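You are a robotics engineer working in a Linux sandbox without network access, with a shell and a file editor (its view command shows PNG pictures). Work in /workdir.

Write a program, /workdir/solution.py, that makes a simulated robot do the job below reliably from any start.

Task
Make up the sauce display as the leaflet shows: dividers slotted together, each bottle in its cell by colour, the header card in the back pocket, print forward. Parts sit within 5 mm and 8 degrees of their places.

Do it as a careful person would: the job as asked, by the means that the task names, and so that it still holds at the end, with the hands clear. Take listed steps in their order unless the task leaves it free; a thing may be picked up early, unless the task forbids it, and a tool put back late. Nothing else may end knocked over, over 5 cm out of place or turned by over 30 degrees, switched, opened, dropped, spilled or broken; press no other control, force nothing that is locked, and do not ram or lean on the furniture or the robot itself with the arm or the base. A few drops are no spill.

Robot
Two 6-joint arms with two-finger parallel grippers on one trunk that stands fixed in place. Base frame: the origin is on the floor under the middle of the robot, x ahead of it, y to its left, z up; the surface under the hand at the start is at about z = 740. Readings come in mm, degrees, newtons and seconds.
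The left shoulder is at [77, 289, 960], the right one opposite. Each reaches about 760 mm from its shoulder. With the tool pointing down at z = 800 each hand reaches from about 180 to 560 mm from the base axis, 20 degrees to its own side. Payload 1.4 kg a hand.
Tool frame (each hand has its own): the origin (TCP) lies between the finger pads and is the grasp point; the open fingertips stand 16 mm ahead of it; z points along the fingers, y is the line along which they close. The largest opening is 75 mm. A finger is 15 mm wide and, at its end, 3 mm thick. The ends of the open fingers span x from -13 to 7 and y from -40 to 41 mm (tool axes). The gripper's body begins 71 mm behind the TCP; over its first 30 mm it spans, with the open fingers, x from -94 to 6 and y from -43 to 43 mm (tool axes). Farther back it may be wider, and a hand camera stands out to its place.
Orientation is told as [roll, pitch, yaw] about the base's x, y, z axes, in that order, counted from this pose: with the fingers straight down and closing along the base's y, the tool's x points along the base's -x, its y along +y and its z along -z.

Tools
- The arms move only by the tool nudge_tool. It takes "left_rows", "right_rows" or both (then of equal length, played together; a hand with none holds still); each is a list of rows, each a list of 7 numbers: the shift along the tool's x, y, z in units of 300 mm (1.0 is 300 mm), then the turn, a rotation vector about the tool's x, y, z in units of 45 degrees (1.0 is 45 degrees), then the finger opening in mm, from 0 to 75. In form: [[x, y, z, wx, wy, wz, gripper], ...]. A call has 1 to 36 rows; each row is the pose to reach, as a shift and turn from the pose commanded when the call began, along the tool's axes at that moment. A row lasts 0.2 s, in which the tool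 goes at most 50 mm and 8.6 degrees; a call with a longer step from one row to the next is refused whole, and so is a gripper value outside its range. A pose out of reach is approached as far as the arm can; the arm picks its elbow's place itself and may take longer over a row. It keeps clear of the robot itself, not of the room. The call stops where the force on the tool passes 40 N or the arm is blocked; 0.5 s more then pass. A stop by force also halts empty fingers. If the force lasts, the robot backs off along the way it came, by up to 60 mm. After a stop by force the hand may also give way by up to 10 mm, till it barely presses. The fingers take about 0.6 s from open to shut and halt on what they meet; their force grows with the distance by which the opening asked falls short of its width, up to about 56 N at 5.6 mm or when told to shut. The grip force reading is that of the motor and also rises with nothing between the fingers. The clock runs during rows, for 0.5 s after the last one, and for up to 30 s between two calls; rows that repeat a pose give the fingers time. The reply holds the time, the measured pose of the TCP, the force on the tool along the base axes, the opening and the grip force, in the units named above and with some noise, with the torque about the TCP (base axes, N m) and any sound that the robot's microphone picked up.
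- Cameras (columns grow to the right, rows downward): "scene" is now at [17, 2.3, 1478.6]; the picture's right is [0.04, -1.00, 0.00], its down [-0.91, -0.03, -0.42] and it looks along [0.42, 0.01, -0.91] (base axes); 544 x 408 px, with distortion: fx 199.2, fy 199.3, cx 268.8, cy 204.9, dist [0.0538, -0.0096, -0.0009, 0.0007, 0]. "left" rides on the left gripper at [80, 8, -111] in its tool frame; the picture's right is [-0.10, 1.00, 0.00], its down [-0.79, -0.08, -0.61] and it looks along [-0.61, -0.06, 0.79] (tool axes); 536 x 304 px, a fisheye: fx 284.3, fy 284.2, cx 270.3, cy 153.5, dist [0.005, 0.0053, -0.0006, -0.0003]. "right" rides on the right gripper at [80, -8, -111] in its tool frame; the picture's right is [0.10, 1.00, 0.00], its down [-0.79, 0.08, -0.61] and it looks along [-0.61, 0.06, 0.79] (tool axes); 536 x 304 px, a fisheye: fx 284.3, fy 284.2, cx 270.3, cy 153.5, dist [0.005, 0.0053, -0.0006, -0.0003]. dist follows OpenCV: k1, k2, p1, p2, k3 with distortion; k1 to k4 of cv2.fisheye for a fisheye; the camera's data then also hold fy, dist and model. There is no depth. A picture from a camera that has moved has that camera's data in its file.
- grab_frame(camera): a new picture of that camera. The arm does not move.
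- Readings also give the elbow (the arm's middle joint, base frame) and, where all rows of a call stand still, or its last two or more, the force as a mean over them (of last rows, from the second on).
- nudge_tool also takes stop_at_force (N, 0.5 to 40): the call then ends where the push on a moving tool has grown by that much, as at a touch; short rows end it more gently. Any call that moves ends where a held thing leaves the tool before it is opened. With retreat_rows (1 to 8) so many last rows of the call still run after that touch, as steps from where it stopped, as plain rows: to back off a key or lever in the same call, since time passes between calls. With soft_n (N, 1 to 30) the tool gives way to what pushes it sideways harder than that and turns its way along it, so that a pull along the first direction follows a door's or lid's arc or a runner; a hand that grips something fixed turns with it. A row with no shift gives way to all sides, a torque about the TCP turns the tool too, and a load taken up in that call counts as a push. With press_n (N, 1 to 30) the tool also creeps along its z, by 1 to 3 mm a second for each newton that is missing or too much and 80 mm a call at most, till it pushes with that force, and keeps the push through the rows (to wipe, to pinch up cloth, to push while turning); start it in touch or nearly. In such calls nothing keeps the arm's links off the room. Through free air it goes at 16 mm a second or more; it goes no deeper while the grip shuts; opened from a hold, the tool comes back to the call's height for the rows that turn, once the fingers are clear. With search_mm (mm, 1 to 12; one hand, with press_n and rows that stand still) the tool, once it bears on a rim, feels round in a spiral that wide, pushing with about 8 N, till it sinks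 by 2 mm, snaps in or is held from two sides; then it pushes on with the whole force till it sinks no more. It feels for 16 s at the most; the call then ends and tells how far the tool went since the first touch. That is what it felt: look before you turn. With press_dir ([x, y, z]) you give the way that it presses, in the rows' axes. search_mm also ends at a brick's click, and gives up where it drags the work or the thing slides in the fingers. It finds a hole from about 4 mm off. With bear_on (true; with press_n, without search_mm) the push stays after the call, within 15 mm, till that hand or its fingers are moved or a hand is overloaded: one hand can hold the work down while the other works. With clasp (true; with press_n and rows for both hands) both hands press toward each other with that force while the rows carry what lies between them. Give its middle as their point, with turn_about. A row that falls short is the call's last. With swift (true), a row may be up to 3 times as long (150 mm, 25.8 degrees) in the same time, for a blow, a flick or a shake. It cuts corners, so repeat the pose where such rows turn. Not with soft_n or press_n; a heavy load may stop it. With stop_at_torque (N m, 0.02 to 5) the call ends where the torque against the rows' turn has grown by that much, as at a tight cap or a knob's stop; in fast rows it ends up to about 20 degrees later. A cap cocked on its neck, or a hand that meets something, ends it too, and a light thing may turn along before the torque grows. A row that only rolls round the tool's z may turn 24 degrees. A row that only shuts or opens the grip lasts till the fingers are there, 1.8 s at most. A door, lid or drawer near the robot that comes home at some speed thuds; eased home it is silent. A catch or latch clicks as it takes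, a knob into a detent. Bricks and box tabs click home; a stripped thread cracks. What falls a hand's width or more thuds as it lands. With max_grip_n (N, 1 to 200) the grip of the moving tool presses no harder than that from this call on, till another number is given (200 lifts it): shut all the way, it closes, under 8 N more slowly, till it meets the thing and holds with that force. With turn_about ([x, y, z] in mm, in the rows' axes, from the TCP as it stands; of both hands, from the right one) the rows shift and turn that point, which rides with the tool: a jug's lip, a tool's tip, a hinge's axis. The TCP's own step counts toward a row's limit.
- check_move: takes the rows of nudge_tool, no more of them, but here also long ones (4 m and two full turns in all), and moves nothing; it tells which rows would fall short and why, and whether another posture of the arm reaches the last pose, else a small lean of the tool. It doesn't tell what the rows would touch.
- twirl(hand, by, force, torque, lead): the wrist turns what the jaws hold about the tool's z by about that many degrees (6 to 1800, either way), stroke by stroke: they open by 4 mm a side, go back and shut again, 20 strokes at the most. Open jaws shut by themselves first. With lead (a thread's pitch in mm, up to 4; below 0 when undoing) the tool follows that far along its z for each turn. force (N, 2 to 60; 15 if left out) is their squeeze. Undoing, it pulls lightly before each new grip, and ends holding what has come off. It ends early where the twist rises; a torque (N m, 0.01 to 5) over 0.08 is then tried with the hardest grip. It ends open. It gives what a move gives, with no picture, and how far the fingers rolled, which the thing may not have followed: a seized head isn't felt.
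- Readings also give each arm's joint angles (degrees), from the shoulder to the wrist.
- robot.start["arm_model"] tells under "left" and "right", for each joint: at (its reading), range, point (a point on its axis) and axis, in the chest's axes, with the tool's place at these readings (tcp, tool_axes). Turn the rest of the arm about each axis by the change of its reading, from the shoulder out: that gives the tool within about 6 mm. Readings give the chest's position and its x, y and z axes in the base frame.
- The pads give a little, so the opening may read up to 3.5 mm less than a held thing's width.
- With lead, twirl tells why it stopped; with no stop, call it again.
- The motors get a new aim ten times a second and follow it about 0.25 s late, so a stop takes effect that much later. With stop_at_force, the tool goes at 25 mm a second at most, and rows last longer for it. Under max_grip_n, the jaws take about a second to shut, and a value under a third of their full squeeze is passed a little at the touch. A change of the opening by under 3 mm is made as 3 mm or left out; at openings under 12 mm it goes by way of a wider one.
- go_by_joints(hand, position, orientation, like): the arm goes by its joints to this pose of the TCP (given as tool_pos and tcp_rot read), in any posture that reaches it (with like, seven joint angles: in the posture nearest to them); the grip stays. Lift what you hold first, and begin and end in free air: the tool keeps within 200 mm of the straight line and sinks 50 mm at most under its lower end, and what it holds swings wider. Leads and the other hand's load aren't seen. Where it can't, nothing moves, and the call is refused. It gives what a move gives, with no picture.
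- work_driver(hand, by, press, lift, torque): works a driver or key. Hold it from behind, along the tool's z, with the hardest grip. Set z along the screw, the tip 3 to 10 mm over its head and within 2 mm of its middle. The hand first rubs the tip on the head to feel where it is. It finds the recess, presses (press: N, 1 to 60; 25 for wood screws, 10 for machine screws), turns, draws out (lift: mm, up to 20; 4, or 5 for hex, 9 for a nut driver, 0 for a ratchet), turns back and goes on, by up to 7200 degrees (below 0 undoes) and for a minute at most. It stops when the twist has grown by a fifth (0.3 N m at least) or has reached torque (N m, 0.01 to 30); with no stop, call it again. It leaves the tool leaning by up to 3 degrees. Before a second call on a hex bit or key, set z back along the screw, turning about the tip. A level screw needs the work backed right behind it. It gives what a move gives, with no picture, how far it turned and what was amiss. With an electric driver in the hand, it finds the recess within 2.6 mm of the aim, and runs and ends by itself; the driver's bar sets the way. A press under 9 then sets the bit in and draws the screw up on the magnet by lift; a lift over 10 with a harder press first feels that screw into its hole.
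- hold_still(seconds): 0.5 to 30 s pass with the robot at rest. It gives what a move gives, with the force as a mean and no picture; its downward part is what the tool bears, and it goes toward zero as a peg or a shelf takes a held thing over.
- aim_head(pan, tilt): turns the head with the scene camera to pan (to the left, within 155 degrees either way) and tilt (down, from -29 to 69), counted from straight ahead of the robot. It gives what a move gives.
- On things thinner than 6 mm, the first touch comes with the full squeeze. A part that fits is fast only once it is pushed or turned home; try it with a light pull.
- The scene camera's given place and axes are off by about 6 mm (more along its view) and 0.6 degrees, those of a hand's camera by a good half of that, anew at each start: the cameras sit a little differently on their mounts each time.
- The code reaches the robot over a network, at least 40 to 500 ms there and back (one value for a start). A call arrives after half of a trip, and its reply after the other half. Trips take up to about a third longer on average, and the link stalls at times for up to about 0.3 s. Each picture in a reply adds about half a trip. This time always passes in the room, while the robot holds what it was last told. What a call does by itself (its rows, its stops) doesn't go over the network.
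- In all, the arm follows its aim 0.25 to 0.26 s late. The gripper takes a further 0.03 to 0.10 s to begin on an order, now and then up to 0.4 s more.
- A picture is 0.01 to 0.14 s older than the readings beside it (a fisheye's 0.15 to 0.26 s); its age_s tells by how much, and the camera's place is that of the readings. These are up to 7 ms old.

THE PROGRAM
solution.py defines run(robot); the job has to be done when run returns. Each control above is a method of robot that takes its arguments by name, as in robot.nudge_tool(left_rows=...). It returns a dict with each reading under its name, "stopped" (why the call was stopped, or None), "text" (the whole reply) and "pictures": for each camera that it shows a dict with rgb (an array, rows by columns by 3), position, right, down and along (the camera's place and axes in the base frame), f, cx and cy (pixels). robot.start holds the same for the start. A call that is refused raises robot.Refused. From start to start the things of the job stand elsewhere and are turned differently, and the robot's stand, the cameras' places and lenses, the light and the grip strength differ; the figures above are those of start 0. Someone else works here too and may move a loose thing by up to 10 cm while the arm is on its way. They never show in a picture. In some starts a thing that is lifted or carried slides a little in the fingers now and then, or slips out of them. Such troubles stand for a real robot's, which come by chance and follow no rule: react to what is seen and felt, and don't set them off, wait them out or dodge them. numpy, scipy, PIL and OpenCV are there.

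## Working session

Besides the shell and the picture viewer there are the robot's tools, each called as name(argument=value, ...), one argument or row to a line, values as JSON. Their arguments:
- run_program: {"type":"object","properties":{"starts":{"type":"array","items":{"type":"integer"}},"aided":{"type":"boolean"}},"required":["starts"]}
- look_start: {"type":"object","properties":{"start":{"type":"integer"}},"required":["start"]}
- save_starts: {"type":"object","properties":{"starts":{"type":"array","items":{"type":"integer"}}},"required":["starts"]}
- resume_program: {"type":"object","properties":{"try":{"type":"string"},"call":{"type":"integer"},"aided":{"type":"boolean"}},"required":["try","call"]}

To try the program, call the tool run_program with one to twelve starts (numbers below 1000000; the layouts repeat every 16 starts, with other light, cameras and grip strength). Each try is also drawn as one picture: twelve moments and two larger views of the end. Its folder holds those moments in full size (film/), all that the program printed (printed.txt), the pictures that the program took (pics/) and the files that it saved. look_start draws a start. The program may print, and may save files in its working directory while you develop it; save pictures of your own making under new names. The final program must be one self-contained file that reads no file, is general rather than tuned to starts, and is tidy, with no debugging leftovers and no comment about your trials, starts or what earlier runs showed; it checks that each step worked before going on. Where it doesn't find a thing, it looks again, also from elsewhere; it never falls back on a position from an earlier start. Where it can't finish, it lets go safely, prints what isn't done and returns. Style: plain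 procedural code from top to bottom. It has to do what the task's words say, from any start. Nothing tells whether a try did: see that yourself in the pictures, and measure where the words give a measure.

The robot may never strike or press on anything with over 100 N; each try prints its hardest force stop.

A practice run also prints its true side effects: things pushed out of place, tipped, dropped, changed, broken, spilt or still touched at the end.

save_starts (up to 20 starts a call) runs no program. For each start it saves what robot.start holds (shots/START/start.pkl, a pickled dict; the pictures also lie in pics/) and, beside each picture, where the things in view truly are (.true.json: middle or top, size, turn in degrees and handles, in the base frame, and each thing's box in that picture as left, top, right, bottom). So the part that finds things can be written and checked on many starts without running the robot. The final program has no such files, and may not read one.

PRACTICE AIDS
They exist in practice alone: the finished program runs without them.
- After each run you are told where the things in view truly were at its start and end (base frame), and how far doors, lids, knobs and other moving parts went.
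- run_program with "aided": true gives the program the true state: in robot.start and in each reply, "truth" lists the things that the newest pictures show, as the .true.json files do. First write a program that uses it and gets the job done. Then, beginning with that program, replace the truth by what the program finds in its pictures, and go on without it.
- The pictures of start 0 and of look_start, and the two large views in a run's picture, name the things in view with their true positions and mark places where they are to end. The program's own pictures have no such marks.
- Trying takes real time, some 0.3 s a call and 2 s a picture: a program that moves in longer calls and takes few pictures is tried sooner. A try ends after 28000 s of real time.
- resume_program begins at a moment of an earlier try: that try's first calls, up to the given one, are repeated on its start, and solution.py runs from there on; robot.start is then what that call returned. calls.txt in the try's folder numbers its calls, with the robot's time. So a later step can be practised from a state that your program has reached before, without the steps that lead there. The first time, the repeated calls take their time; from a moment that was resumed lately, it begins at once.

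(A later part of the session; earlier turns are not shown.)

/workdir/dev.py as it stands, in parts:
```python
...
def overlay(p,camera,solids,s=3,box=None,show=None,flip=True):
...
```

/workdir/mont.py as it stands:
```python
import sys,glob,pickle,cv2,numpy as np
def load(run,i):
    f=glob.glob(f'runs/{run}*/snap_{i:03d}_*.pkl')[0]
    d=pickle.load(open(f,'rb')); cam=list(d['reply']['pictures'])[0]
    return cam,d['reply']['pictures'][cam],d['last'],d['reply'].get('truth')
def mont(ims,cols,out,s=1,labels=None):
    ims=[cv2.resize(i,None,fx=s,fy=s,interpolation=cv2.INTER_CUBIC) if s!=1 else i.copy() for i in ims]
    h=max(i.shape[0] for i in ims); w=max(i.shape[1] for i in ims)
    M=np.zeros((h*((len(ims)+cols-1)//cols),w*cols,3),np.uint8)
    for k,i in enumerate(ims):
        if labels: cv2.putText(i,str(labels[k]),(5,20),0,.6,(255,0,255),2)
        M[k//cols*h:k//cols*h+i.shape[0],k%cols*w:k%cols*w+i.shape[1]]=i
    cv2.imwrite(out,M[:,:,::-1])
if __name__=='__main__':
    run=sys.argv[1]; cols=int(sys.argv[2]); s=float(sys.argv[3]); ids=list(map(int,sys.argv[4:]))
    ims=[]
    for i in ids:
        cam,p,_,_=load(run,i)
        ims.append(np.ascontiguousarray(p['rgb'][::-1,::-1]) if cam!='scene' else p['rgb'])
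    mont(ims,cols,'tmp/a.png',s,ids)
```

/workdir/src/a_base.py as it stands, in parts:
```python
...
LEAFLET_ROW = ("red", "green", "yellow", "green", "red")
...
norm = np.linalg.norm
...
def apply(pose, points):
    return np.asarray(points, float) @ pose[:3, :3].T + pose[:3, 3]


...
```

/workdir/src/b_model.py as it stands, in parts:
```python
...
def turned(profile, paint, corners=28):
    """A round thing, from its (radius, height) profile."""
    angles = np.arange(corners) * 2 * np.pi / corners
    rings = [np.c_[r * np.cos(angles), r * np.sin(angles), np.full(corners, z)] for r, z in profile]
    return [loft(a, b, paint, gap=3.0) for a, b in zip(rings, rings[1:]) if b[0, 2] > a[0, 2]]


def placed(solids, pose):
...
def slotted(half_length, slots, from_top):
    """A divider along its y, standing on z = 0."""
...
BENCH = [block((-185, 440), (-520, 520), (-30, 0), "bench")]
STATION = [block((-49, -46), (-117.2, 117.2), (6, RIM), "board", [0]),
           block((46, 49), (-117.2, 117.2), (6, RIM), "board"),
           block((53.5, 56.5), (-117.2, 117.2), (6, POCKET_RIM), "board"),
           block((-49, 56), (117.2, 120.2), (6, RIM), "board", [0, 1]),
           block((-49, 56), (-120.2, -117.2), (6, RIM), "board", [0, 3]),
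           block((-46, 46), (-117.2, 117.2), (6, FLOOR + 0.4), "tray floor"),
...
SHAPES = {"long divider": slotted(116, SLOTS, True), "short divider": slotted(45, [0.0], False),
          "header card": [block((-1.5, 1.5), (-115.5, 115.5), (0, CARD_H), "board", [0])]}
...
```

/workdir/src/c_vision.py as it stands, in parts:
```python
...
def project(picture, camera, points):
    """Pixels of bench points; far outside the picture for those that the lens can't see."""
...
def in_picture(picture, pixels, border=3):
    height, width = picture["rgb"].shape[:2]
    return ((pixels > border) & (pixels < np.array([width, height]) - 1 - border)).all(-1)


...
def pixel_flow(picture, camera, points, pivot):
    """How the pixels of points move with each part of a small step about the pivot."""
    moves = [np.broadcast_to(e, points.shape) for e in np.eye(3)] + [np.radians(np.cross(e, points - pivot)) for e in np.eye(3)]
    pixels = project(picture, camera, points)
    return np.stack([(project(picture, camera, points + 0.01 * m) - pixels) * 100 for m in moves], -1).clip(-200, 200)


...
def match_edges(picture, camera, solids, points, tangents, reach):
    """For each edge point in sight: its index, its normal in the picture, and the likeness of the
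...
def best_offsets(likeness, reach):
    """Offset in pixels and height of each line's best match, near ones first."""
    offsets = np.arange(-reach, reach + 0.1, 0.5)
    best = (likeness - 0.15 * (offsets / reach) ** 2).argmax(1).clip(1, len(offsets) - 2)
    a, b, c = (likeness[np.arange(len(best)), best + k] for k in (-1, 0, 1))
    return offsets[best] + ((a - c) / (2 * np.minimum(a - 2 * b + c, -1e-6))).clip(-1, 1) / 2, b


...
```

```bash
cd /workdir && cat src/a_base.py src/b_model.py src/c_vision.py dev.py
```

```text
"""Make up the sauce display: dividers, two rows of bottles, header card.

All poses are 4x4 matrices in the bench frame: its origin is on the bench top under
the middle of the tray, x points to the tray's back, y to its left, z up (mm, degrees).
The pictures are matched against a model of the work station. That tells where the
hands truly are and how a part sits in the fingers.
"""
from types import SimpleNamespace

import cv2
import numpy as np
from scipy.ndimage import gaussian_filter1d, maximum_filter
from scipy.spatial.transform import Rotation

SIDE = {"left": 1, "right": -1}
OTHER = {"left": "right", "right": "left"}
BENCH_Z = 740.0
PITCH = 47.5                    # from cell to cell
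FLOOR, RIM, POCKET_RIM = 9.0, 57.5, 69.5
POCKET_X = 51.2
STAND_FLOOR = 6.0
DIVIDER_H, CARD_H, BOTTLE_H = 68.0, 185.0, 112.0
LEAFLET_ROW = ("red", "green", "yellow", "green", "red")


class Trouble(Exception):
    """A step did not work out."""


# ---------------------------------------------------------------- poses

def shift(x=0.0, y=0.0, z=0.0):
    pose = np.eye(4)
    pose[:3, 3] = x, y, z
    return pose


def turn(axes, *angles):
    pose = np.eye(4)
    pose[:3, :3] = Rotation.from_euler(axes, angles if len(axes) > 1 else angles[0], degrees=True).as_matrix()
    return pose


DOWN = np.diag([-1.0, 1.0, -1.0, 1.0])
inv = np.linalg.inv
norm = np.linalg.norm


def pointing(azimuth, tilt):
    """Fingers closing level, leaning from straight down by tilt towards the azimuth."""
    return turn("ZY", azimuth, -tilt) @ DOWN


def apply(pose, points):
    return np.asarray(points, float) @ pose[:3, :3].T + pose[:3, 3]


def displaced(pose, step):
    """The pose shifted by step[:3] and turned about its own origin by step[3:], in outer axes."""
    out = pose.copy()
    out[:3, :3] = Rotation.from_rotvec(step[3:], degrees=True).as_matrix() @ pose[:3, :3]
    out[:3, 3] += step[:3]
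    return out


def difference(start, end):
    """The step that displaces start to end."""
    spin = Rotation.from_matrix(end[:3, :3] @ start[:3, :3].T).as_rotvec(degrees=True)
    return np.r_[end[:3, 3] - start[:3, 3], spin]


def lever(arm):
    """Carries a small step over to a point that lies at arm from the step's origin."""
    out = np.eye(6)
    out[:3, 3:] = np.radians(np.cross(np.eye(3), arm)).T
    return out


def spread(sigmas, pose=np.eye(4)):
    """Covariance of a step, from its standard deviations along the axes of a pose."""
    axes = np.kron(np.eye(2), pose[:3, :3])
    return axes @ np.diag(np.square(sigmas)) @ axes.T


# ---------------------------------------------------------------- shapes of things

PAINTS = {                      # colour of a face that looks up, and of one that looks sideways
    "bench": ((20, 75, 135), (20, 75, 135)),
    "board": ((205, 150, 80), (135, 88, 38)),
    "tray floor": ((185, 135, 68), (135, 88, 38)),
    "wood": ((165, 128, 58), (112, 86, 38)),
    "steel": ((66, 72, 70), (36, 42, 46)),
    "finger": ((38, 38, 36), (38, 38, 36)),
    "red": ((205, 45, 38), (130, 14, 14)),
    "green": ((95, 150, 38), (42, 88, 16)),
    "yellow": ((230, 175, 40), (165, 110, 12)),
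    "unknown": ((np.nan,) * 3, (np.nan,) * 3),
}
PRINT = (115, 15, 22)


def loft(low, high, paint, printed=(), gap=5.0):
    """A convex solid between two rings of corners, with sample points along its edges."""
    low, high = np.array(low, float), np.array(high, float)
    low2, high2 = np.roll(low, -1, 0), np.roll(high, -1, 0)
    middle = (low + high).mean(0) / 2
    lids = [np.cross(ring[1] - ring[0], ring[2] - ring[0]) for ring in (low, high)]
    normals = np.vstack([np.cross(high2 - low, high - low2), lids])
    spots = np.vstack([(low + low2 + high + high2) / 4, low[0], high[0]])
    normals *= (np.sign(((spots - middle) * normals).sum(1)) / norm(normals, axis=1))[:, None]
    top, side = np.array(PAINTS[paint], float)
    colours = side + (top - side) * normals[:, 2:].clip(0, 1)
    colours[list(printed)] = PRINT
    starts, runs = np.vstack([low, high, low]), np.vstack([low2 - low, high2 - high, high - low])
    lengths = norm(runs, axis=1)
    counts = (lengths / gap + 0.7).astype(int) * (paint not in ("bench", "unknown"))
    edge = np.repeat(np.arange(len(counts)), counts)
    along = (np.arange(len(edge)) - (np.cumsum(counts) - counts)[edge] + 0.5) / counts[edge]
    return dict(normals=normals, offsets=(spots * normals).sum(1), colours=colours, middle=middle,
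                radius=norm(np.vstack([low, high]) - middle, axis=1).max(),
                points=starts[edge] + runs[edge] * along[:, None], tangents=runs[edge] / lengths[edge, None])


def oblong(xs, ys, z):
    (x0, x1), (y0, y1) = sorted(xs), sorted(ys)
    return [(x0, y0, z), (x0, y1, z), (x1, y1, z), (x1, y0, z)]


def block(xs, ys, zs, paint, printed=()):
    """Its faces are numbered: 0 front, 1 left, 2 back, 3 right."""
    return loft(oblong(xs, ys, zs[0]), oblong(xs, ys, zs[1]), paint, printed)


def turned(profile, paint, corners=28):
    """A round thing, from its (radius, height) profile."""
    angles = np.arange(corners) * 2 * np.pi / corners
    rings = [np.c_[r * np.cos(angles), r * np.sin(angles), np.full(corners, z)] for r, z in profile]
    return [loft(a, b, paint, gap=3.0) for a, b in zip(rings, rings[1:]) if b[0, 2] > a[0, 2]]


def placed(solids, pose):
    axes, out = pose[:3, :3], []
    for solid in solids:
        normals = solid["normals"] @ axes.T
        out.append(dict(solid, normals=normals, offsets=solid["offsets"] + normals @ pose[:3, 3],
                        middle=apply(pose, solid["middle"]), points=apply(pose, solid["points"]),
                        tangents=solid["tangents"] @ axes.T))
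    return out


def stand(half_length, height, foot):
    """A wooden stand that holds a board along its y."""
    rails = [block((s * 2.3, s * 12), (-half_length, half_length), (6, height), "wood") for s in (-1, 1)]
    return rails + [block((-14, 14), (-foot, foot), (0, 5.8), "wood")]


def slotted(half_length, slots, from_top):
    """A divider along its y, standing on z = 0."""
    heights = (33.0, 62.5, DIVIDER_H) if from_top else (35.0, 5.5, 0.0)
    solid_part = (0, heights[0]) if from_top else (heights[0], DIVIDER_H)
    out = [block((-1.5, 1.5), (-half_length, half_length), solid_part, "board")]
    for a, b in zip([None] + slots, slots + [None]):
        rings = [oblong((-1.5, 1.5), (-half_length if a is None else a + w, half_length if b is None else b - w), z)
                 for w, z in zip((2.2, 2.2, 5.2), heights)]
        out += [loft(rings[0], rings[1], "board"), loft(rings[1], rings[2], "board")]
    return out


SLOTS = [PITCH * k for k in (-1.5, -0.5, 0.5, 1.5)]
LONG_STAND, CARD_STAND = shift(-130, 0, STAND_FLOOR), shift(125, 0, STAND_FLOOR)
SHORT_STANDS = [shift(95, y, STAND_FLOOR) @ turn("z", 90) for y in (-250, -195, 195, 250)]
BENCH = [block((-185, 440), (-520, 520), (-30, 0), "bench")]
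STATION = [block((-49, -46), (-117.2, 117.2), (6, RIM), "board", [0]),
           block((46, 49), (-117.2, 117.2), (6, RIM), "board"),
           block((53.5, 56.5), (-117.2, 117.2), (6, POCKET_RIM), "board"),
           block((-49, 56), (117.2, 120.2), (6, RIM), "board", [0, 1]),
           block((-49, 56), (-120.2, -117.2), (6, RIM), "board", [0, 3]),
           block((-46, 46), (-117.2, 117.2), (6, FLOOR + 0.4), "tray floor"),
           block((-57.5, 64.7), (-142.7, 142.7), (0, 6), "steel"),
           block((-57.5, 64.7), (120.2, 128.3), (6, 20.3), "steel"),
           block((-57.5, 64.7), (-128.3, -120.2), (6, 20.3), "steel")]
STATION += placed(stand(80, 21.2, 94), shift(-130)) + placed(stand(90, 54.3, 104), shift(125))
for place in SHORT_STANDS:
    STATION += placed(stand(35, 21.2, 49), shift(z=-STAND_FLOOR) @ place)

BOTTLE_PROFILE = [(20.3, 0), (20.3, 72), (11, 88), (11, 94), (13, 94), (13, BOTTLE_H)]
SHAPES = {"long divider": slotted(116, SLOTS, True), "short divider": slotted(45, [0.0], False),
          "header card": [block((-1.5, 1.5), (-115.5, 115.5), (0, CARD_H), "board", [0])]}
SHAPES.update({colour: turned(BOTTLE_PROFILE, colour) for colour in LEAFLET_ROW})

# One finger, level by level: z, x towards the camera, x away from it, inner y, outer y.
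FINGER = [(16, 7, -8, 0, 2.5), (0, 7, -18, 0, 6), (-25, 7, -42, 0.8, 14), (-45, 7, -70, 1.5, 23), (-60, 7, -75, 2, 23)]


def fingers(opening, paint="finger", margin=0.0):
    out = []
    for s in (-1, 1):
        rings = [oblong((near + margin, far - margin), (s * (opening / 2 + a - margin), s * (opening / 2 + b + margin)), z + margin)
                 for z, near, far, a, b in FINGER]
        out += [loft(a, b, paint, gap=2.0) for a, b in zip(rings, rings[1:])]
    return out


# ---------------------------------------------------------------- matching pictures with the model

def distort(picture, x, y):
    k1, k2, p1, p2, k3 = picture["dist"]
    r2 = x * x + y * y
    gain = 1 + r2 * (k1 + r2 * (k2 + r2 * k3))
    return x * gain + 2 * p1 * x * y + p2 * (r2 + 2 * x * x), y * gain + p1 * (r2 + 2 * y * y) + 2 * p2 * x * y


def fisheye_gain(picture, angle):
    return 1 + sum(k * angle ** (2 * i + 2) for i, k in enumerate(picture["dist"]))


def project(picture, camera, points):
    """Pixels of bench points; far outside the picture for those that the lens can't see."""
    x, y, z = np.moveaxis((points - camera[:3, 3]) @ camera[:3, :3], -1, 0)
    radius = np.hypot(x, y) + 1e-9
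    angle = np.arctan2(radius, z)
    if picture["model"] == "fisheye":
        scale = angle * fisheye_gain(picture, angle) / radius
        x, y = x * scale, y * scale
    else:
        x, y = distort(picture, x / np.maximum(z, 1), y / np.maximum(z, 1))
    pixels = np.stack([picture["f"] * x + picture["cx"], picture["fy"] * y + picture["cy"]], -1)
    return np.where(angle[..., None] < 1.1, pixels, -1000.0)


def rays(picture, camera, pixels):
    u, v = (pixels[..., 0] - picture["cx"]) / picture["f"], (pixels[..., 1] - picture["cy"]) / picture["fy"]
    if picture["model"] == "fisheye":
        angle = radius = np.hypot(u, v) + 1e-9
        for _ in range(3):
            angle = radius / fisheye_gain(picture, angle)
        ways = np.stack([u * np.sin(angle) / radius, v * np.sin(angle) / radius, np.cos(angle)], -1)
    else:
        x, y = u, v
        for _ in range(6):
            xd, yd = distort(picture, x, y)
            x, y = x + u - xd, y + v - yd
        ways = np.stack([x, y, np.ones_like(x)], -1)
    return (ways / norm(ways, axis=-1, keepdims=True)) @ camera[:3, :3].T


def in_picture(picture, pixels, border=3):
    height, width = picture["rgb"].shape[:2]
    return ((pixels > border) & (pixels < np.array([width, height]) - 1 - border)).all(-1)


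def cast(solids, eye, ways):
    """Distance to, and colour of, the first solid along each ray."""
    shape, ways = ways.shape[:-1], ways.reshape(-1, 3)
    depth, colour = np.full(len(ways), 1e4), np.full((len(ways), 3), np.nan)
    for solid in solids:
        to = solid["middle"] - eye
        room = to @ to - solid["radius"] ** 2
        near = np.flatnonzero(ways @ to > np.sqrt(room)) if room > 0 else np.arange(len(ways))
        if not len(near):
            continue
        slope = solid["normals"] @ ways[near].T + 1e-12
        reach = (solid["offsets"] - solid["normals"] @ eye)[:, None] / slope
        entries = np.where(slope < 0, reach, -1e9)
        entry = entries.max(0)
        hit = (entry > 0) & (entry < np.where(slope > 0, reach, 1e9).min(0)) & (entry < depth[near])
        depth[near[hit]] = entry[hit]
        colour[near[hit]] = solid["colours"][entries[:, hit].argmax(0)]
    return depth.reshape(shape), colour.reshape(*shape, 3)


def in_sight(solids, camera, points, slack=1.0):
    ways = points - camera[:3, 3]
    distance = norm(ways, axis=-1)
    return cast(solids, camera[:3, 3], ways / distance[..., None])[0] > distance - slack


def pixel_flow(picture, camera, points, pivot):
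    """How the pixels of points move with each part of a small step about the pivot."""
    moves = [np.broadcast_to(e, points.shape) for e in np.eye(3)] + [np.radians(np.cross(e, points - pivot)) for e in np.eye(3)]
    pixels = project(picture, camera, points)
    return np.stack([(project(picture, camera, points + 0.01 * m) - pixels) * 100 for m in moves], -1).clip(-200, 200)


def hues(rgb):
    """How blue, how red and how warm each pixel is, from 0 to 1."""
    r, g, b = np.moveaxis(rgb.astype(np.float32), -1, 0)
    return np.stack([((b - r) / (b + r + 25) - 0.15) * 5, ((r - g) / (r + g + 15) - 0.35) * 6,
                     ((r - b) / (r + b + 25) - 0.15) * 5], -1).clip(0, 1)


def fit_areas(picture, camera, others, body, pose, cover, blurs=(6, 6, 4, 4, 2.5, 2.5, 1.5, 1.5), cell=4):
    """Rough fit: the step of the body that lays its blurred colour areas over the picture's."""
    height, width = (n // cell for n in picture["rgb"].shape[:2])
    seen = cv2.resize(hues(picture["rgb"]), (width, height), interpolation=cv2.INTER_AREA)
    ways = rays(picture, camera, np.dstack(np.meshgrid(np.arange(width), np.arange(height))) * cell + (cell - 1) / 2)
    behind, backdrop = cast(others, camera[:3, 3], ways)
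    step, prior = np.zeros(6), inv(cover)
    for blur in blurs:
        now = displaced(pose, step)
        depth, colour = cast(placed(body, now), camera[:3, 3], ways)
        mine = depth < behind
        colour = np.where(mine[..., None], colour, backdrop)
        known = np.isfinite(colour[..., 0]).astype(np.float32)
        weight = cv2.GaussianBlur(known, (0, 0), blur)[..., None] + 1e-3
        model, real = (cv2.GaussianBlur(a * known[..., None], (0, 0), blur) / weight for a in (hues(np.nan_to_num(colour)), seen))
        slope = np.stack(np.gradient((model + real) / 2, cell, axis=(1, 0)), -1)
        use = mine & (known > 0) & (np.abs(slope).sum((2, 3)) > 0.002)
        flow = pixel_flow(picture, camera, camera[:3, 3] + ways[use] * depth[use, None], now[:3, 3])
        jacobian, miss = (slope[use] @ flow).reshape(-1, 6), (model - real)[use].ravel()
        weighted = jacobian.T / (1 + (miss / 0.5) ** 2) / (0.4 * blur) ** 2
        step += np.linalg.solve(weighted @ jacobian + prior, weighted @ miss - prior @ step)
    return step


def match_edges(picture, camera, solids, points, tangents, reach):
    """For each edge point in sight: its index, its normal in the picture, and the likeness of the
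    model's colour profile to the picture's at half-pixel steps along that normal."""
    pixels = project(picture, camera, points)
    index = np.flatnonzero(in_picture(picture, pixels))
    index = index[in_sight(solids, camera, points[index], 0.7)]
    along = project(picture, camera, points[index] + 0.1 * tangents[index]) - pixels[index]
    along /= norm(along, axis=1, keepdims=True) + 1e-12
    across = along[:, ::-1] * (-1, 1)

    def profile(offsets):
        return cast(solids, camera[:3, 3], rays(picture, camera, pixels[index, None] + across[:, None] * offsets[:, None]))[1]

    keep = np.abs(np.diff(profile(np.array([-0.12, 0.12])), axis=1)).sum((1, 2)) > 30
    index, along, across = index[keep], along[keep], across[keep]
    model = profile(np.arange(-4.75, 5, 0.5))
    keep = np.isfinite(model).all((1, 2))
    index, along, across = index[keep], along[keep], across[keep]
    if not len(index):
        return index, across, np.zeros((0, 4 * reach + 1))
    model = np.diff(gaussian_filter1d(model[keep], 1.5, axis=1, mode="nearest"), axis=1)[:, 2:-2]
    offsets = np.arange(-3.75 - reach, 4 + reach, 0.5)
    line = pixels[index, None] + across[:, None] * offsets[:, None]
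    image = picture["rgb"].astype(np.float32)
    real = sum(cv2.remap(image, (line + a * along[:, None]).astype(np.float32), None, cv2.INTER_LINEAR,
                         borderMode=cv2.BORDER_REPLICATE) for a in (-1.5, 0, 1.5)) / 3
    real = np.lib.stride_tricks.sliding_window_view(np.diff(real, axis=1), model.shape[1], axis=1)
    likeness = np.einsum("ntc,nsct->ns", model, real)
    return index, across, likeness / np.sqrt((model ** 2).sum((1, 2))[:, None] * ((real ** 2).sum((2, 3)) + 60))


def best_offsets(likeness, reach):
    """Offset in pixels and height of each line's best match, near ones first."""
    offsets = np.arange(-reach, reach + 0.1, 0.5)
    best = (likeness - 0.15 * (offsets / reach) ** 2).argmax(1).clip(1, len(offsets) - 2)
    a, b, c = (likeness[np.arange(len(best)), best + k] for k in (-1, 0, 1))
    return offsets[best] + ((a - c) / (2 * np.minimum(a - 2 * b + c, -1e-6))).clip(-1, 1) / 2, b


def fit_edges(picture, camera, others, body, pose, cover, step=np.zeros(6), reaches=(6, 3, 2)):
    """Fine fit: the body's pose, the information that the picture holds about it, how many
    edge points should be in sight, and the share of them that were found."""
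    prior = inv(cover)
    for reach in reaches:
        now = displaced(pose, step)
        solids = placed(body, now)
        points, tangents = (np.vstack([s[key] for s in solids]) for key in ("points", "tangents"))
        index, across, likeness = match_edges(picture, camera, others + solids, points, tangents, reach)
        offsets, height = best_offsets(likeness, reach)
        jacobian = np.einsum("na,nab->nb", across, pixel_flow(picture, camera, points[index], now[:3, 3]))
        more = np.zeros(6)
        for scale in np.geomspace(reach / 1.5, max(0.6, reach / 6), 6):
            weight = ((height - 0.5) * 3).clip(0, 1) / (1 + ((offsets - jacobian @ more) / scale) ** 2) ** 2
            weighted = jacobian.T * weight / (1.5 * scale) ** 2
            more = np.linalg.solve(weighted @ jacobian + prior, weighted @ offsets - prior @ step)
        step = step + more
    found = (height > 0.6) & (np.abs(offsets - jacobian @ more) < 1)
    return SimpleNamespace(pose=displaced(pose, step), step=step, info=weighted @ jacobian,
                           count=len(index), share=found.sum() / max(len(index), 1))


def given_camera(picture):
    """The camera's pose in the base frame, as the robot reads it."""
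    pose = shift(*picture["position"])
    pose[:3, :3] = Rotation.from_matrix(np.array([picture["right"], picture["down"], picture["along"]]).T).as_matrix()
    return pose


import os; os.environ.setdefault('OMP_NUM_THREADS','1'); os.environ.setdefault('OPENBLAS_NUM_THREADS','1')
import glob,pickle,time,sys
for f in sorted(glob.glob('/workdir/src/[a-y]_*.py')): exec(compile(open(f).read(),f,'exec'))
from mont import mont,load
np.set_printoptions(precision=2,suppress=True,linewidth=170)
def overlay(p,camera,solids,s=3,box=None,show=None,flip=True):
    im=cv2.resize(p['rgb'],None,fx=s,fy=s,interpolation=cv2.INTER_CUBIC)
    sh=solids if show is None else show
    if sh:
        X=np.vstack([x['points'] for x in sh]); T=np.vstack([x['tangents'] for x in sh])
        i=match_edges(p,camera,solids,X,T,2)[0]
        for u,v in (project(p,camera,X[i])+.5)*s-.5: cv2.circle(im,(int(round(u)),int(round(v))),1,(255,0,255),-1)
    if box is not None: im=im[int(max(0,box[1])*s):int(box[3]*s),int(max(0,box[0])*s):int(box[2]*s)]
    return np.ascontiguousarray(im[::-1,::-1] if p['model']=='fisheye' and flip else im)
def true_parts(tr,org):
    out=[]
    for t in tr:
        n=t['name']; k=n.split()[0] if 'bottle' in n else n
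        c=np.array(t['centre'])-org; c[2]=t['foot_top_z'][0]-740
        if n=='header card': c[2]=6
        out.append((k,shift(*c)@turn('z',90 if n=='short divider' else 0)))
    return out
```

```bash
cd /workdir && cat kin.py mont.py lib0.py t6.py && ls runs shots/0 shots/0/pics runs/005_start0 | head -80; cat shots/0/pics/*scene*.true.json | head -c 1500
```

```text
import numpy as np, pickle
from scipy.spatial.transform import Rotation as Rot
DOWN = np.diag([-1.0, 1.0, -1.0])
def rot_of(rpy):
    return Rot.from_euler('xyz', rpy, degrees=True).as_matrix() @ DOWN
def rodr(a, t):
    K = np.array([[0, -a[2], a[1]], [a[2], 0, -a[0]], [-a[1], a[0], 0]])
    return np.eye(3) + np.sin(t)*K + (1-np.cos(t))*K@K
J6=[0,1,3,4,5,6]
class Arm:
    def __init__(s, start, h):
        m = start['arm_model'][h]
        s.c = np.array([0,0,960.])
        s.at = np.array(m['at'])[J6]; s.rng = np.array(m['range'])[J6]
        s.pt = np.array(m['point'])[J6] + s.c; s.ax = np.array(m['axis'])[J6]
        s.ax /= np.linalg.norm(s.ax,axis=1)[:,None]
        s.tcp = np.array(m['tcp']) + s.c
        U,_,V = np.linalg.svd(np.array(m['tool_axes']).T); s.R = U@V
    def fk(s, q, full=False):
        R = np.eye(3); t = np.zeros(3); P=[]; A=[]
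        for i in range(6):
            P.append(R@s.pt[i]+t); A.append(R@s.ax[i])
            r = rodr(s.ax[i], np.radians(q[i]-s.at[i]))
            t = t + R@(s.pt[i]-r@s.pt[i]); R = R@r
        p = R@s.tcp+t
        if full: return p, R@s.R, np.array(P), np.array(A)
        return p, R@s.R
    def ik(s, p, R, q0=None, it=60, margin=0):
        q = np.array(s.at if q0 is None else q0, float)
        for _ in range(it):
            p1,R1,P,A = s.fk(q,True)
            e = np.r_[p-p1, 200*Rot.from_matrix(R@R1.T).as_rotvec()]
            if np.linalg.norm(e)<0.05: break
            J = np.vstack([np.cross(A,p1-P).T, 200*A.T])
            free=np.ones(6,bool)
            for _ in range(3):
                Jf=J*free
                dq = np.degrees(np.linalg.solve(Jf.T@Jf+25*np.eye(6), Jf.T@e))
                bad=((q<=s.rng[:,0]+margin+1e-6)&(dq<0))|((q>=s.rng[:,1]-margin-1e-6)&(dq>0))
                if not (bad&free).any(): break
                free&=~bad
            dq *= min(1, 20/ (np.abs(dq).max()+1e-9))
            q = np.clip(q+dq, s.rng[:,0]+margin, s.rng[:,1]-margin)
        return q, np.linalg.norm(e)
import sys,glob,pickle,cv2,numpy as np
def load(run,i):
    f=glob.glob(f'runs/{run}*/snap_{i:03d}_*.pkl')[0]
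    d=pickle.load(open(f,'rb')); cam=list(d['reply']['pictures'])[0]
    return cam,d['reply']['pictures'][cam],d['last'],d['reply'].get('truth')
def mont(ims,cols,out,s=1,labels=None):
    ims=[cv2.resize(i,None,fx=s,fy=s,interpolation=cv2.INTER_CUBIC) if s!=1 else i.copy() for i in ims]
    h=max(i.shape[0] for i in ims); w=max(i.shape[1] for i in ims)
    M=np.zeros((h*((len(ims)+cols-1)//cols),w*cols,3),np.uint8)
    for k,i in enumerate(ims):
        if labels: cv2.putText(i,str(labels[k]),(5,20),0,.6,(255,0,255),2)
        M[k//cols*h:k//cols*h+i.shape[0],k%cols*w:k%cols*w+i.shape[1]]=i
    cv2.imwrite(out,M[:,:,::-1])
if __name__=='__main__':
    run=sys.argv[1]; cols=int(sys.argv[2]); s=float(sys.argv[3]); ids=list(map(int,sys.argv[4:]))
    ims=[]
    for i in ids:
        cam,p,_,_=load(run,i)
        ims.append(np.ascontiguousarray(p['rgb'][::-1,::-1]) if cam!='scene' else p['rgb'])
    mont(ims,cols,'tmp/a.png',s,ids)
import numpy as np, cv2, pickle, time
from scipy.spatial.transform import Rotation as Rot
DOWN = np.diag([-1.0, 1.0, -1.0])
def rot_of(rpy):
    return Rot.from_euler('xyz', rpy, degrees=True).as_matrix() @ DOWN
class S: pass
G = S()
def pose(h, r=None):
    r = r or G.last
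    return np.array(r[h+'_tool_pos'], float), rot_of(r[h+'_tcp_rot'])
def note(r):
    G.last = r
    return r
def rows_to(h, p, R, grip, step=45., turn=8., hold=0):
    p0, R0 = pose(h)
    d = R0.T @ (np.asarray(p, float) - p0)
    w = Rot.from_matrix(R0.T @ R).as_rotvec(degrees=True)
    n = int(max(1, np.ceil(np.linalg.norm(d)/step), np.ceil(np.linalg.norm(w)/turn)))
    rows = [list(d*k/n/300) + list(w*k/n/45) + [grip] for k in range(1, n+1)]
    return rows + [rows[-1]]*hold
def move(h, p, rpy, grip=75, step=45., hold=0, **kw):
    R = rot_of(rpy)
    r = note(G.robot.nudge_tool(**{h+'_rows': rows_to(h, p, R, grip, step, hold=hold)}, **kw))
    print(h, 'to', np.round(p,1), rpy, '->', r[h+'_tool_pos'], r[h+'_tcp_rot'], r[h+'_wrist_force'], r[h+'_finger_gap'], r['stopped'], list(r['pictures']), 't', r['clock'])
    return r
G.n = 0
def snap(cam, tag=''):
    r = G.robot.grab_frame(camera=cam)
    G.n += 1
    pickle.dump(dict(reply=r, last={k: v for k, v in G.last.items() if k != 'pictures'}), open(f'snap_{G.n:03d}_{cam}{tag}.pkl', 'wb'))
    return r
def radial(h, p, tilt, roll=0., az=None):
    """tool leaning outward by tilt along azimuth az"""
    b = np.array([60, 300 if h == 'left' else -300])
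    if az is None: az = np.degrees(np.arctan2(p[1]-b[1], p[0]-b[0]))
    return Rot.from_euler('ZY', [az, -tilt], degrees=True).as_matrix() @ DOWN @ Rot.from_euler('z', roll, degrees=True).as_matrix()
def mv(h, p, R, grip=75, step=45., hold=0, **kw):
    r = note(G.robot.nudge_tool(**{h+'_rows': rows_to(h, p, R, grip, step, hold=hold)}, **kw))
    p1, R1 = pose(h)
    short = [v for k, v in r.items() if 'reach' in k]
    print(h, np.round(p).astype(int), 'err', np.round(p1-p, 1), np.round(Rot.from_matrix(R1@R.T).as_rotvec(degrees=True), 1), 'F', r[h+'_wrist_force'], r['stopped'] or '', *short)
    return r
import pickle
from kin import *
np.set_printoptions(precision=2,suppress=True,linewidth=170)
def data(s,h):
    out,st=pickle.load(open(f'tmp/err{s}.pkl','rb')); A=Arm(st,h); L=[]; qprev=None; sg=np.zeros(6)
    for o in out:
        if o['h']!=h: continue
        r=o['r']; q=np.array(r[h+'_joint angles'])[J6]; p=np.array(r[h+'_tool_pos']); Rt=rot_of(r[h+'_tcp_rot'])
        qc=A.ik(*o['cmd'],q)[0]; qm=A.ik(p,Rt,q)[0]
        if 'd' in o:
            _,_,P,Ax=A.fk(qm,True)
            dR=Rot.from_rotvec(o['d'][3:],degrees=True).as_matrix(); tcp=o['o']+o['d'][:3]+dR@(p-o['o'])-p
            J=np.vstack([np.radians(np.cross(Ax,p-P).T),Ax.T])
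            com=p+Rt@[-44,0,-100]
            mom=lambda x:np.cross(Ax,x-P)[:,2]*-1
            tau=.8*mom(com)+.9*mom(P[3])*(np.arange(6)<3)+1.2*mom(P[2])*(np.arange(6)<2)
            L.append(dict(e=np.r_[tcp,o['d'][3:]],J=J,tau=tau/100,q=qm,lag=qc-qm,dq=qm-qprev,p=p,R=Rt,F=np.r_[r[h+'_wrist_force'],r[h+'_wrist_torque']]))
        qprev=qm
    return L
def cross(v): return np.array([[0,-v[2],v[1]],[v[2],0,-v[0]],[-v[1],v[0],0]])
def rigid(l):
    B=np.block([[np.eye(3),-np.radians(cross(l['p']-[450,0,800]))],[np.zeros((3,3)),np.eye(3)]])
    M=np.block([[l['R'],np.zeros((3,3))],[np.zeros((3,3)),l['R']]])
    return np.c_[B,M]
if __name__=='__main__':
  for s in(12,2,13):
    for h in('left','right'):
        L=data(s,h); W=np.array([1,1,1,5,5,5.])
        for name,fs in(('off',[]),('tau',[lambda l:l['tau']]),('tau,lag',[lambda l:l['tau'],lambda l:l['lag']]),('tau,lag,sgn',[lambda l:l['tau'],lambda l:l['lag'],lambda l:np.tanh(l['tau']/.05)]),('+q',[lambda l:l['tau'],lambda l:l['lag'],lambda l:np.tanh(l['tau']/.05),lambda l:np.radians(l['q']-L[0]['q'])])):
            X=np.array([np.c_[rigid(l),l['J'],*[l['J']*f(l) for f in fs]] if fs else np.c_[rigid(l),l['J']] for l in L]); E=np.array([l['e'] for l in L])
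            Xw=(X*W[:,None]).reshape(-1,X.shape[2]); pr=np.r_[10,10,10,.01,.01,.01,4,4,4,.4,.4,.4,np.ones(X.shape[2]-12)*2]
            th=np.linalg.solve(Xw.T@Xw+np.diag(.3/pr**2),Xw.T@(E*W).ravel())
            print(s,h,name,(E-X@th).std(0))
        print('   base',th[:3],'mount',th[6:12]); print(th[12:].reshape(-1,6))
runs:
002_start1
003_start2
004_start0
005_start0
006_start12
006_start13
006_start2

runs/005_start0:
calls.txt
film
film.png
pics
printed.txt
snap_001_left.pkl
snap_002_right.pkl
snap_003_left.pkl
snap_004_right.pkl
snap_005_left.pkl
snap_006_right.pkl
snap_007_left.pkl
snap_008_right.pkl
snap_009_left.pkl
snap_010_right.pkl
snap_011_left.pkl
snap_012_right.pkl
snap_013_right.pkl
snap_014_right.pkl
snap_015_right.pkl
snap_016_right.pkl
snap_017_right.pkl
snap_018_right.pkl
snap_019_scene.pkl
solution.py

shots/0:
pics
start.pkl

shots/0/pics:
000_left.json
000_left.png
000_left.true.json
000_right.json
000_right.png
000_right.true.json
000_scene.json
000_scene.png
000_scene.true.json
{"time_s": 0.0, "things": [{"name": "long divider", "centre": [335.0, 0.0, 780.0], "size": [232.0, 3.0, 68.0], "yaw": -90.0, "tilt": 0, "foot_top_z": [746.0, 814.0], "box": [242, 203, 304, 213]}, {"name": "short divider", "centre": [560.0, 250.0, 780.0], "size": [90.0, 3.0, 68.0], "yaw": 0.0, "tilt": 0, "foot_top_z": [746.0, 814.0]}, {"name": "short divider", "centre": [560.0, 195.0, 780.0], "size": [90.0, 3.0, 68.0], "yaw": 0.0, "tilt": 0, "foot_top_z": [746.0, 814.0]}, {"name": "short divider", "centre": [560.0, -195.0, 780.0], "size": [90.0, 3.0, 68.0], "yaw": 0.0, "tilt": 0, "foot_top_z": [746.0, 814.0], "box": [317, 148, 322, 175]}, {"name": "short divider", "centre": [560.0, -250.0, 780.0], "size": [90.0, 3.0, 68.0], "yaw": 0.0, "tilt": 0, "foot_top_z": [746.0, 814.0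], "box": [329, 148, 337, 175]}, {"name": "header card", "centre": [590.0, 0.0, 838.0], "size": [231.0, 3.0, 185.0], "yaw": -90.0, "tilt": 0, "foot_top_z": [746.0, 931.0], "box": [244, 128, 306, 161]}, {"name": "red sauce bottle", "centre": [296.0, 321.0, 796.0], "size": [41.0, 41.0, 112.0], "yaw": 138.0, "tilt": 0, "foot_top_z": [740.0, 852.0], "box": [176, 205, 197, 224]}, {"name": "red sauce bottle", "centre": [453.0, 165.0, 796.0], "size": [41.0, 41.0, 112.0], "yaw": -80.0, "tilt": 0, "foot_top_z": [740.0, 852.0], "box": [228, 172, 240, 190]}, {"name": "green sauce bottle", "centre": [330.0, 227.0, 796.0], "size": [41.0, 41.0, 112.0], "yaw": 64.0, "tilt": 0, "foot_top_z": [740.0, 852.0], "box": [205, 196
```

View /workdir/start0/pics/000_scene.png

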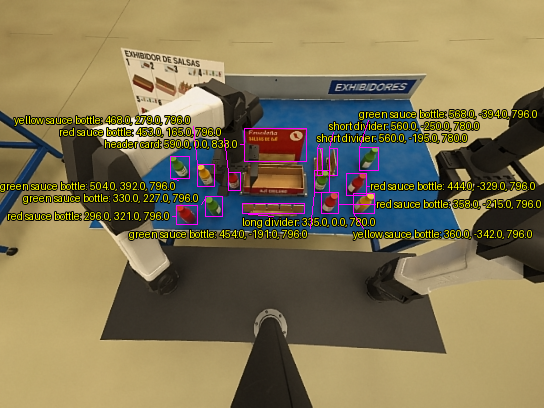

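View /workdir/start0/pics/000_left.png

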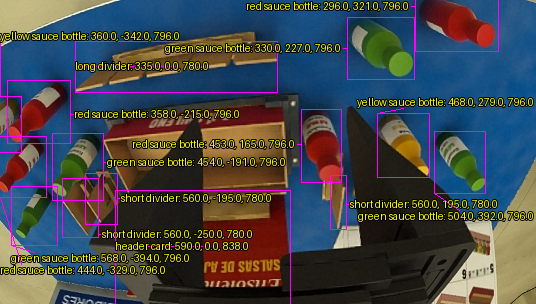

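```bash
cd /workdir && cat > t9.py <<'EOF'
from dev import *
L=pickle.load(open('tmp/located.pkl','rb'))
print(len(L), type(L[0][4]), L[0][4][:2])
# closest views of bottles
V=[]
for i,(s,h,p,cam,parts,r) in enumerate(L):
    for k,T in parts:
        if k in LEAFLET_ROW:
            P=apply(T,[[0,0,0],[0,0,112]]); px=project(p,cam,P)
            if in_picture(p,px,25).all():
                v=P.mean(0)-cam[:3,3]; V.append((norm(v),np.degrees(np.arcsin(-v[2]/norm(v))),i,k,T,px))
V.sort(key=lambda v:v[1]+v[0]*.3)
ims=[]
for d,el,i,k,T,px in V[:6]:
    s,h,p,cam,parts,r=L[i]; print(round(d),round(el),i,k)
    c=px.mean(0); box=(c[0]-55,c[1]-75,c[0]+55,c[1]+75)
    ims.append(overlay(p,cam,placed(SHAPES[k],T),4,box))
mont(ims,3,'tmp/a.png')
EOF
python3 t9.py
```

```text
72 <class 'list'> [('long divider', array([[   1.,    0.,    0., -130.],
       [   0.,    1.,    0.,    0.],
       [   0.,    0.,    1.,    6.],
       [   0.,    0.,    0.,    1.]])), ('short divider', array([[  0.,  -1.,   0.,  95.],
       [  1.,   0.,   0., 250.],
       [  0.,   0.,   1.,   6.],
       [  0.,   0.,   0.,   1.]]))]
247 50 45 green
256 48 17 green
260 47 17 red
259 51 6 green
286 43 36 green
258 52 65 green
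```

View /workdir/tmp/a.png

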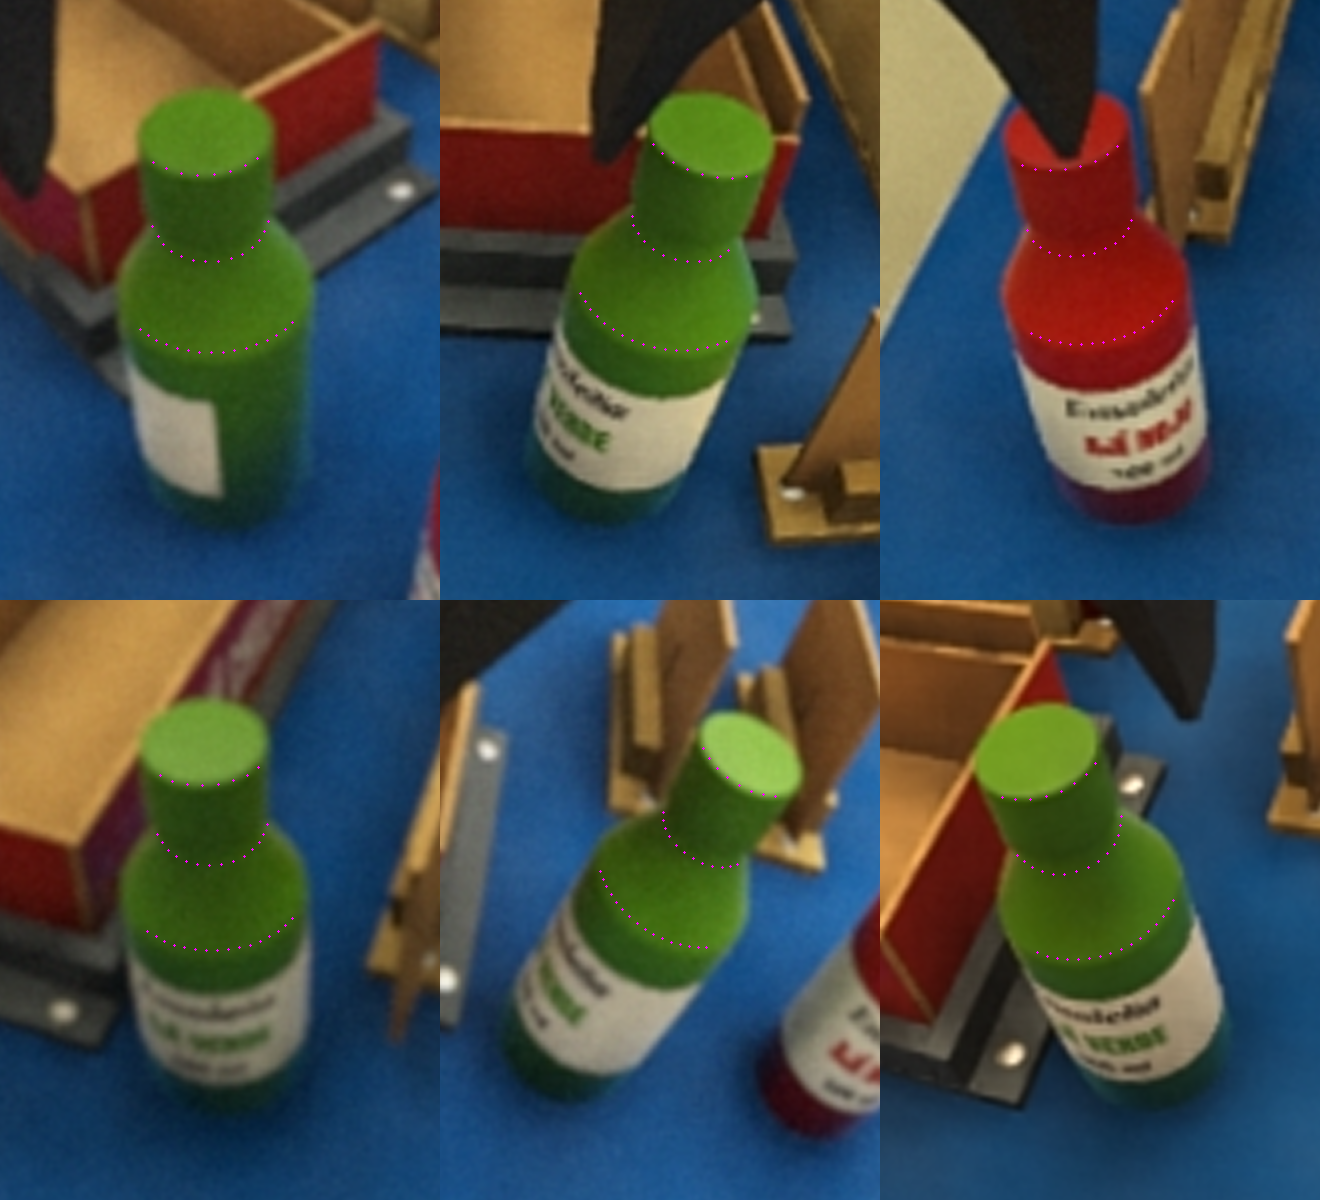

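```bash
cd /workdir && cat > t9.py <<'EOF'
from dev import *
from scipy.optimize import least_squares
L=pickle.load(open('tmp/located.pkl','rb'))
# collect image measurements of edges for bottles, then fit the profile
def prof(v): return [(v[0],0),(v[0],v[1]),(v[2],v[3]),(v[2],v[4]),(v[5],v[4]),(v[5],v[6])]
v=np.array([20.3,72,11,88,94,13,112.])
for it in range(3):
    H=np.zeros((7,7)); g=np.zeros(7); res=[]
    P=prof(v)
    def pts(v):
        return np.vstack([s['points'] for s in turned(prof(v),'red')])
    X0=pts(v); dX=[]
    for j in range(7):
        e=np.zeros(7); e[j]=1e-4; dX.append((pts(v+e)-X0)/1e-4)
    for i,(s,h,p,cam,parts,r) in enumerate(L):
        sol=[placed(turned(P,k) if k in LEAFLET_ROW else SHAPES[k],T) for k,T in parts]
        world=BENCH+STATION+sum(sol,[])
        for (k,T),so in zip(parts,sol):
            if k not in LEAFLET_ROW or norm(T[:3,3]-cam[:3,3])>380: continue
            X=np.vstack([x['points'] for x in so]); Tn=np.vstack([x['tangents'] for x in so])
            idx,ac,lk=match_edges(p,cam,world,X,Tn,2)
            if len(idx)<60: continue
            off,hh=best_offsets(lk,2); F=pixel_flow(p,cam,X[idx],T[:3,3])[:,:,:3]; Fn=np.einsum('na,nab->nb',ac,F)
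            J=np.c_[np.stack([(Fn*d[idx]).sum(1) for d in dX],1),Fn[:,:2]]
            w=((hh-.6)*4).clip(0,1)/(1+(off/.8)**2)**2
            A=J.T*w@J+np.diag([0]*7+[2,2]); b=J.T*w@off
            K=A[:7,7:]@inv(A[7:,7:]); H+=A[:7,:7]-K@A[7:,:7]; g+=b[:7]-K@b[7:]; res.append((w>.3).mean())
    v+=np.linalg.solve(H+np.eye(7),g); print(v,np.sqrt(np.diag(inv(H+np.eye(7)))),len(res),np.mean(res))
EOF
time python3 t9.py
cat > t10.py <<'EOF'
from dev import *
L=pickle.load(open('tmp/located.pkl','rb'))
pts=lambda v:np.vstack([s['points'] for s in slotted(v[0],[v[1]*k for k in (-1.5,-.5,.5,1.5)],True)])
v=np.array([116,47.5])
for it in range(2):
    H=np.zeros((3,3)); g=np.zeros(3)
    X0=pts(v); dX=[(pts(v+e*1e-5)-X0)/1e-5 for e in np.eye(2)]+[np.tile([0,1.,0],(len(X0),1))]
    for i,(s,h,p,cam,parts,r) in enumerate(L):
        so=placed(slotted(v[0],[v[1]*k for k in (-1.5,-.5,.5,1.5)],True),LONG_STAND)
        X=np.vstack([x['points'] for x in so]); Tn=np.vstack([x['tangents'] for x in so])
        idx,ac,lk=match_edges(p,cam,BENCH+STATION+so,X,Tn,2)
        if len(idx)<30: continue
        off,hh=best_offsets(lk,2); Fn=np.einsum('na,nab->nb',ac,pixel_flow(p,cam,X[idx],np.zeros(3))[:,:,:3])
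        J=np.stack([(Fn*d[idx]).sum(1) for d in dX],1); w=((hh-.6)*4).clip(0,1)/(1+(off/.8)**2)**2
        H+=J.T*w@J; g+=J.T*w@off
    d=np.linalg.solve(H,g); v+=d[:2]; print(v,d[2],np.sqrt(np.diag(inv(H))))
EOF
python3 t10.py
```

```text
[nan nan] nan [nan nan nan]Traceback (most recent call last):
  File "/workdir/t9.py", line 16, in <module>
    sol=[placed(turned(P,k) if k in LEAFLET_ROW else SHAPES[k],T) for k,T in parts]
                                                     ~~~~~~^^^
KeyError: 'display tray'

real	0m0.484s
user	0m0.389s
sys	0m0.066s
/workdir/src/c_vision.py:141: RuntimeWarning: invalid value encountered in divide
  return index, across, likeness / np.sqrt((model ** 2).sum((1, 2))[:, None] * ((real ** 2).sum((2, 3)) + 60))
/workdir/src/b_model.py:32: RuntimeWarning: invalid value encountered in cast
  counts = (lengths / gap + 0.7).astype(int) * (paint not in ("bench", "unknown"))
Traceback (most recent call last):
  File "/workdir/t10.py", line 7, in <module>
    X0=pts(v); dX=[(pts(v+e*1e-5)-X0)/1e-5 for e in np.eye(2)]+[np.tile([0,1.,0],(len(X0),1))]
  File "/workdir/t10.py", line 3, in <lambda>
    pts=lambda v:np.vstack([s['points'] for s in slotted(v[0],[v[1]*k for k in (-1.5,-.5,.5,1.5)],True)])
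                                                 ~~~~~~~^^^^^^^^^^^^^^^^^^^^^^^^^^^^^^^^^^^^^^^^^^^^^^^
  File "/workdir/src/b_model.py", line 77, in slotted
    out = [block((-1.5, 1.5), (-half_length, half_length), solid_part, "board")]
           ~~~~~^^^^^^^^^^^^^^^^^^^^^^^^^^^^^^^^^^^^^^^^^^^^^^^^^^^^^^^^^^^^^^^
  File "/workdir/src/b_model.py", line 47, in block
    return loft(oblong(xs, ys, zs[0]), oblong(xs, ys, zs[1]), paint, printed)
  File "/workdir/src/b_model.py", line 33, in loft
    edge = np.repeat(np.arange(len(counts)), counts)
ValueError: repeats may not contain negative values.
```

```bash
cd /workdir && sed -i 's|np.sqrt((model \*\* 2).sum((1, 2))\[:, None\] \* ((real|np.sqrt(((model ** 2).sum((1, 2))[:, None] + 1) * ((real|' src/c_vision.py && grep -n "return index, across, likeness" src/c_vision.py && sed -i "s|^L=pickle.load(open('tmp/located.pkl','rb'))|L=[(a,b,c,d,[x for x in e if x[0] in SHAPES],f) for a,b,c,d,e,f in pickle.load(open('tmp/located.pkl','rb'))]|" t9.py && time python3 t9.py; python3 t10.py
```

```text
141:    return index, across, likeness / np.sqrt(((model ** 2).sum((1, 2))[:, None] + 1) * ((real ** 2).sum((2, 3)) + 60))
[ 20.19  70.93  10.7   88.45  93.93  12.54 111.51] [0.03 0.13 0.11 0.28 0.31 0.03 0.08] 101 0.2071722971513321
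[ 20.21  70.14  10.65  88.79  93.84  12.41 111.36] [0.03 0.1  0.09 0.21 0.27 0.02 0.07] 102 0.2917651362711862
[ 20.25  69.71  10.66  89.03  93.77  12.36 111.31] [0.03 0.09 0.09 0.2  0.27 0.02 0.07] 103 0.33763483442585557
[116.06  47.42] 0.03113329797012899 [0.08 0.05 0.04]
[116.07  47.38] 0.03021592157149079 [0.08 0.05 0.04]
real	0m7.180s
user	0m6.900s
sys	0m0.248s
```

```bash
cd /workdir && sed -i 's/^PITCH = 47.5 /PITCH = 47.4 /' src/a_base.py && sed -i 's/^BOTTLE_PROFILE = .*/BOTTLE_PROFILE = [(20.3, 0), (20.3, 69.3), (10.7, 89.2), (10.7, 93.8), (12.35, 93.8), (12.35, 111.4)]/' src/b_model.py && python3 - <<'EOF'
import re
s=open('dev.py').read()
s=s.replace("""        i=match_edges(p,camera,solids,X,T,2)[0]
        for u,v in (project(p,camera,X[i])+.5)*s-.5: cv2.circle(im,(int(round(u)),int(round(v))),1,(255,0,255),-1)""","""        i,_,lk=match_edges(p,camera,solids,X,T,2); off,hh=best_offsets(lk,2)
        for (u,v),o,h in zip((project(p,camera,X[i])+.5)*s-.5,off,hh): cv2.circle(im,(int(round(u)),int(round(v))),1,(255,255,255) if h>.6 and abs(o)<1 else (255,0,255) if h>.6 else (0,255,255),-1)""")
s=s.replace("        n=t['name'];","        if t['name'] in('display tray','leaflet') or not('bottle' in t['name'] or t['name'] in SHAPES): continue\n        n=t['name'];")
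open('dev.py','w').write(s)
EOF
cat > t11.py <<'EOF'
from dev import *
L=[(a,b,c,d,[x for x in e if x[0] in SHAPES],f) for a,b,c,d,e,f in pickle.load(open('tmp/located.pkl','rb'))]
V=[]
for i,(s,h,p,cam,parts,r) in enumerate(L):
    for k,T in parts:
        if k in LEAFLET_ROW:
            P=apply(T,[[0,0,0],[0,0,112]]); px=project(p,cam,P)
            if in_picture(p,px,25).all():
                v=P.mean(0)-cam[:3,3]; V.append((norm(v),np.degrees(np.arcsin(-v[2]/norm(v))),i,k,T,px))
V.sort(key=lambda v:v[1]+v[0]*.3)
ims=[]
for d,el,i,k,T,px in V[:6]:
    s,h,p,cam,parts,r=L[i]
    c=px.mean(0); box=(c[0]-55,c[1]-70,c[0]+55,c[1]+70); b=placed(SHAPES[k],T)
    ims.append(overlay(p,cam,BENCH+STATION+b,4,box,b))
mont(ims,3,'tmp/a.png')
EOF
python3 t11.py
```

```text
(no output)
```

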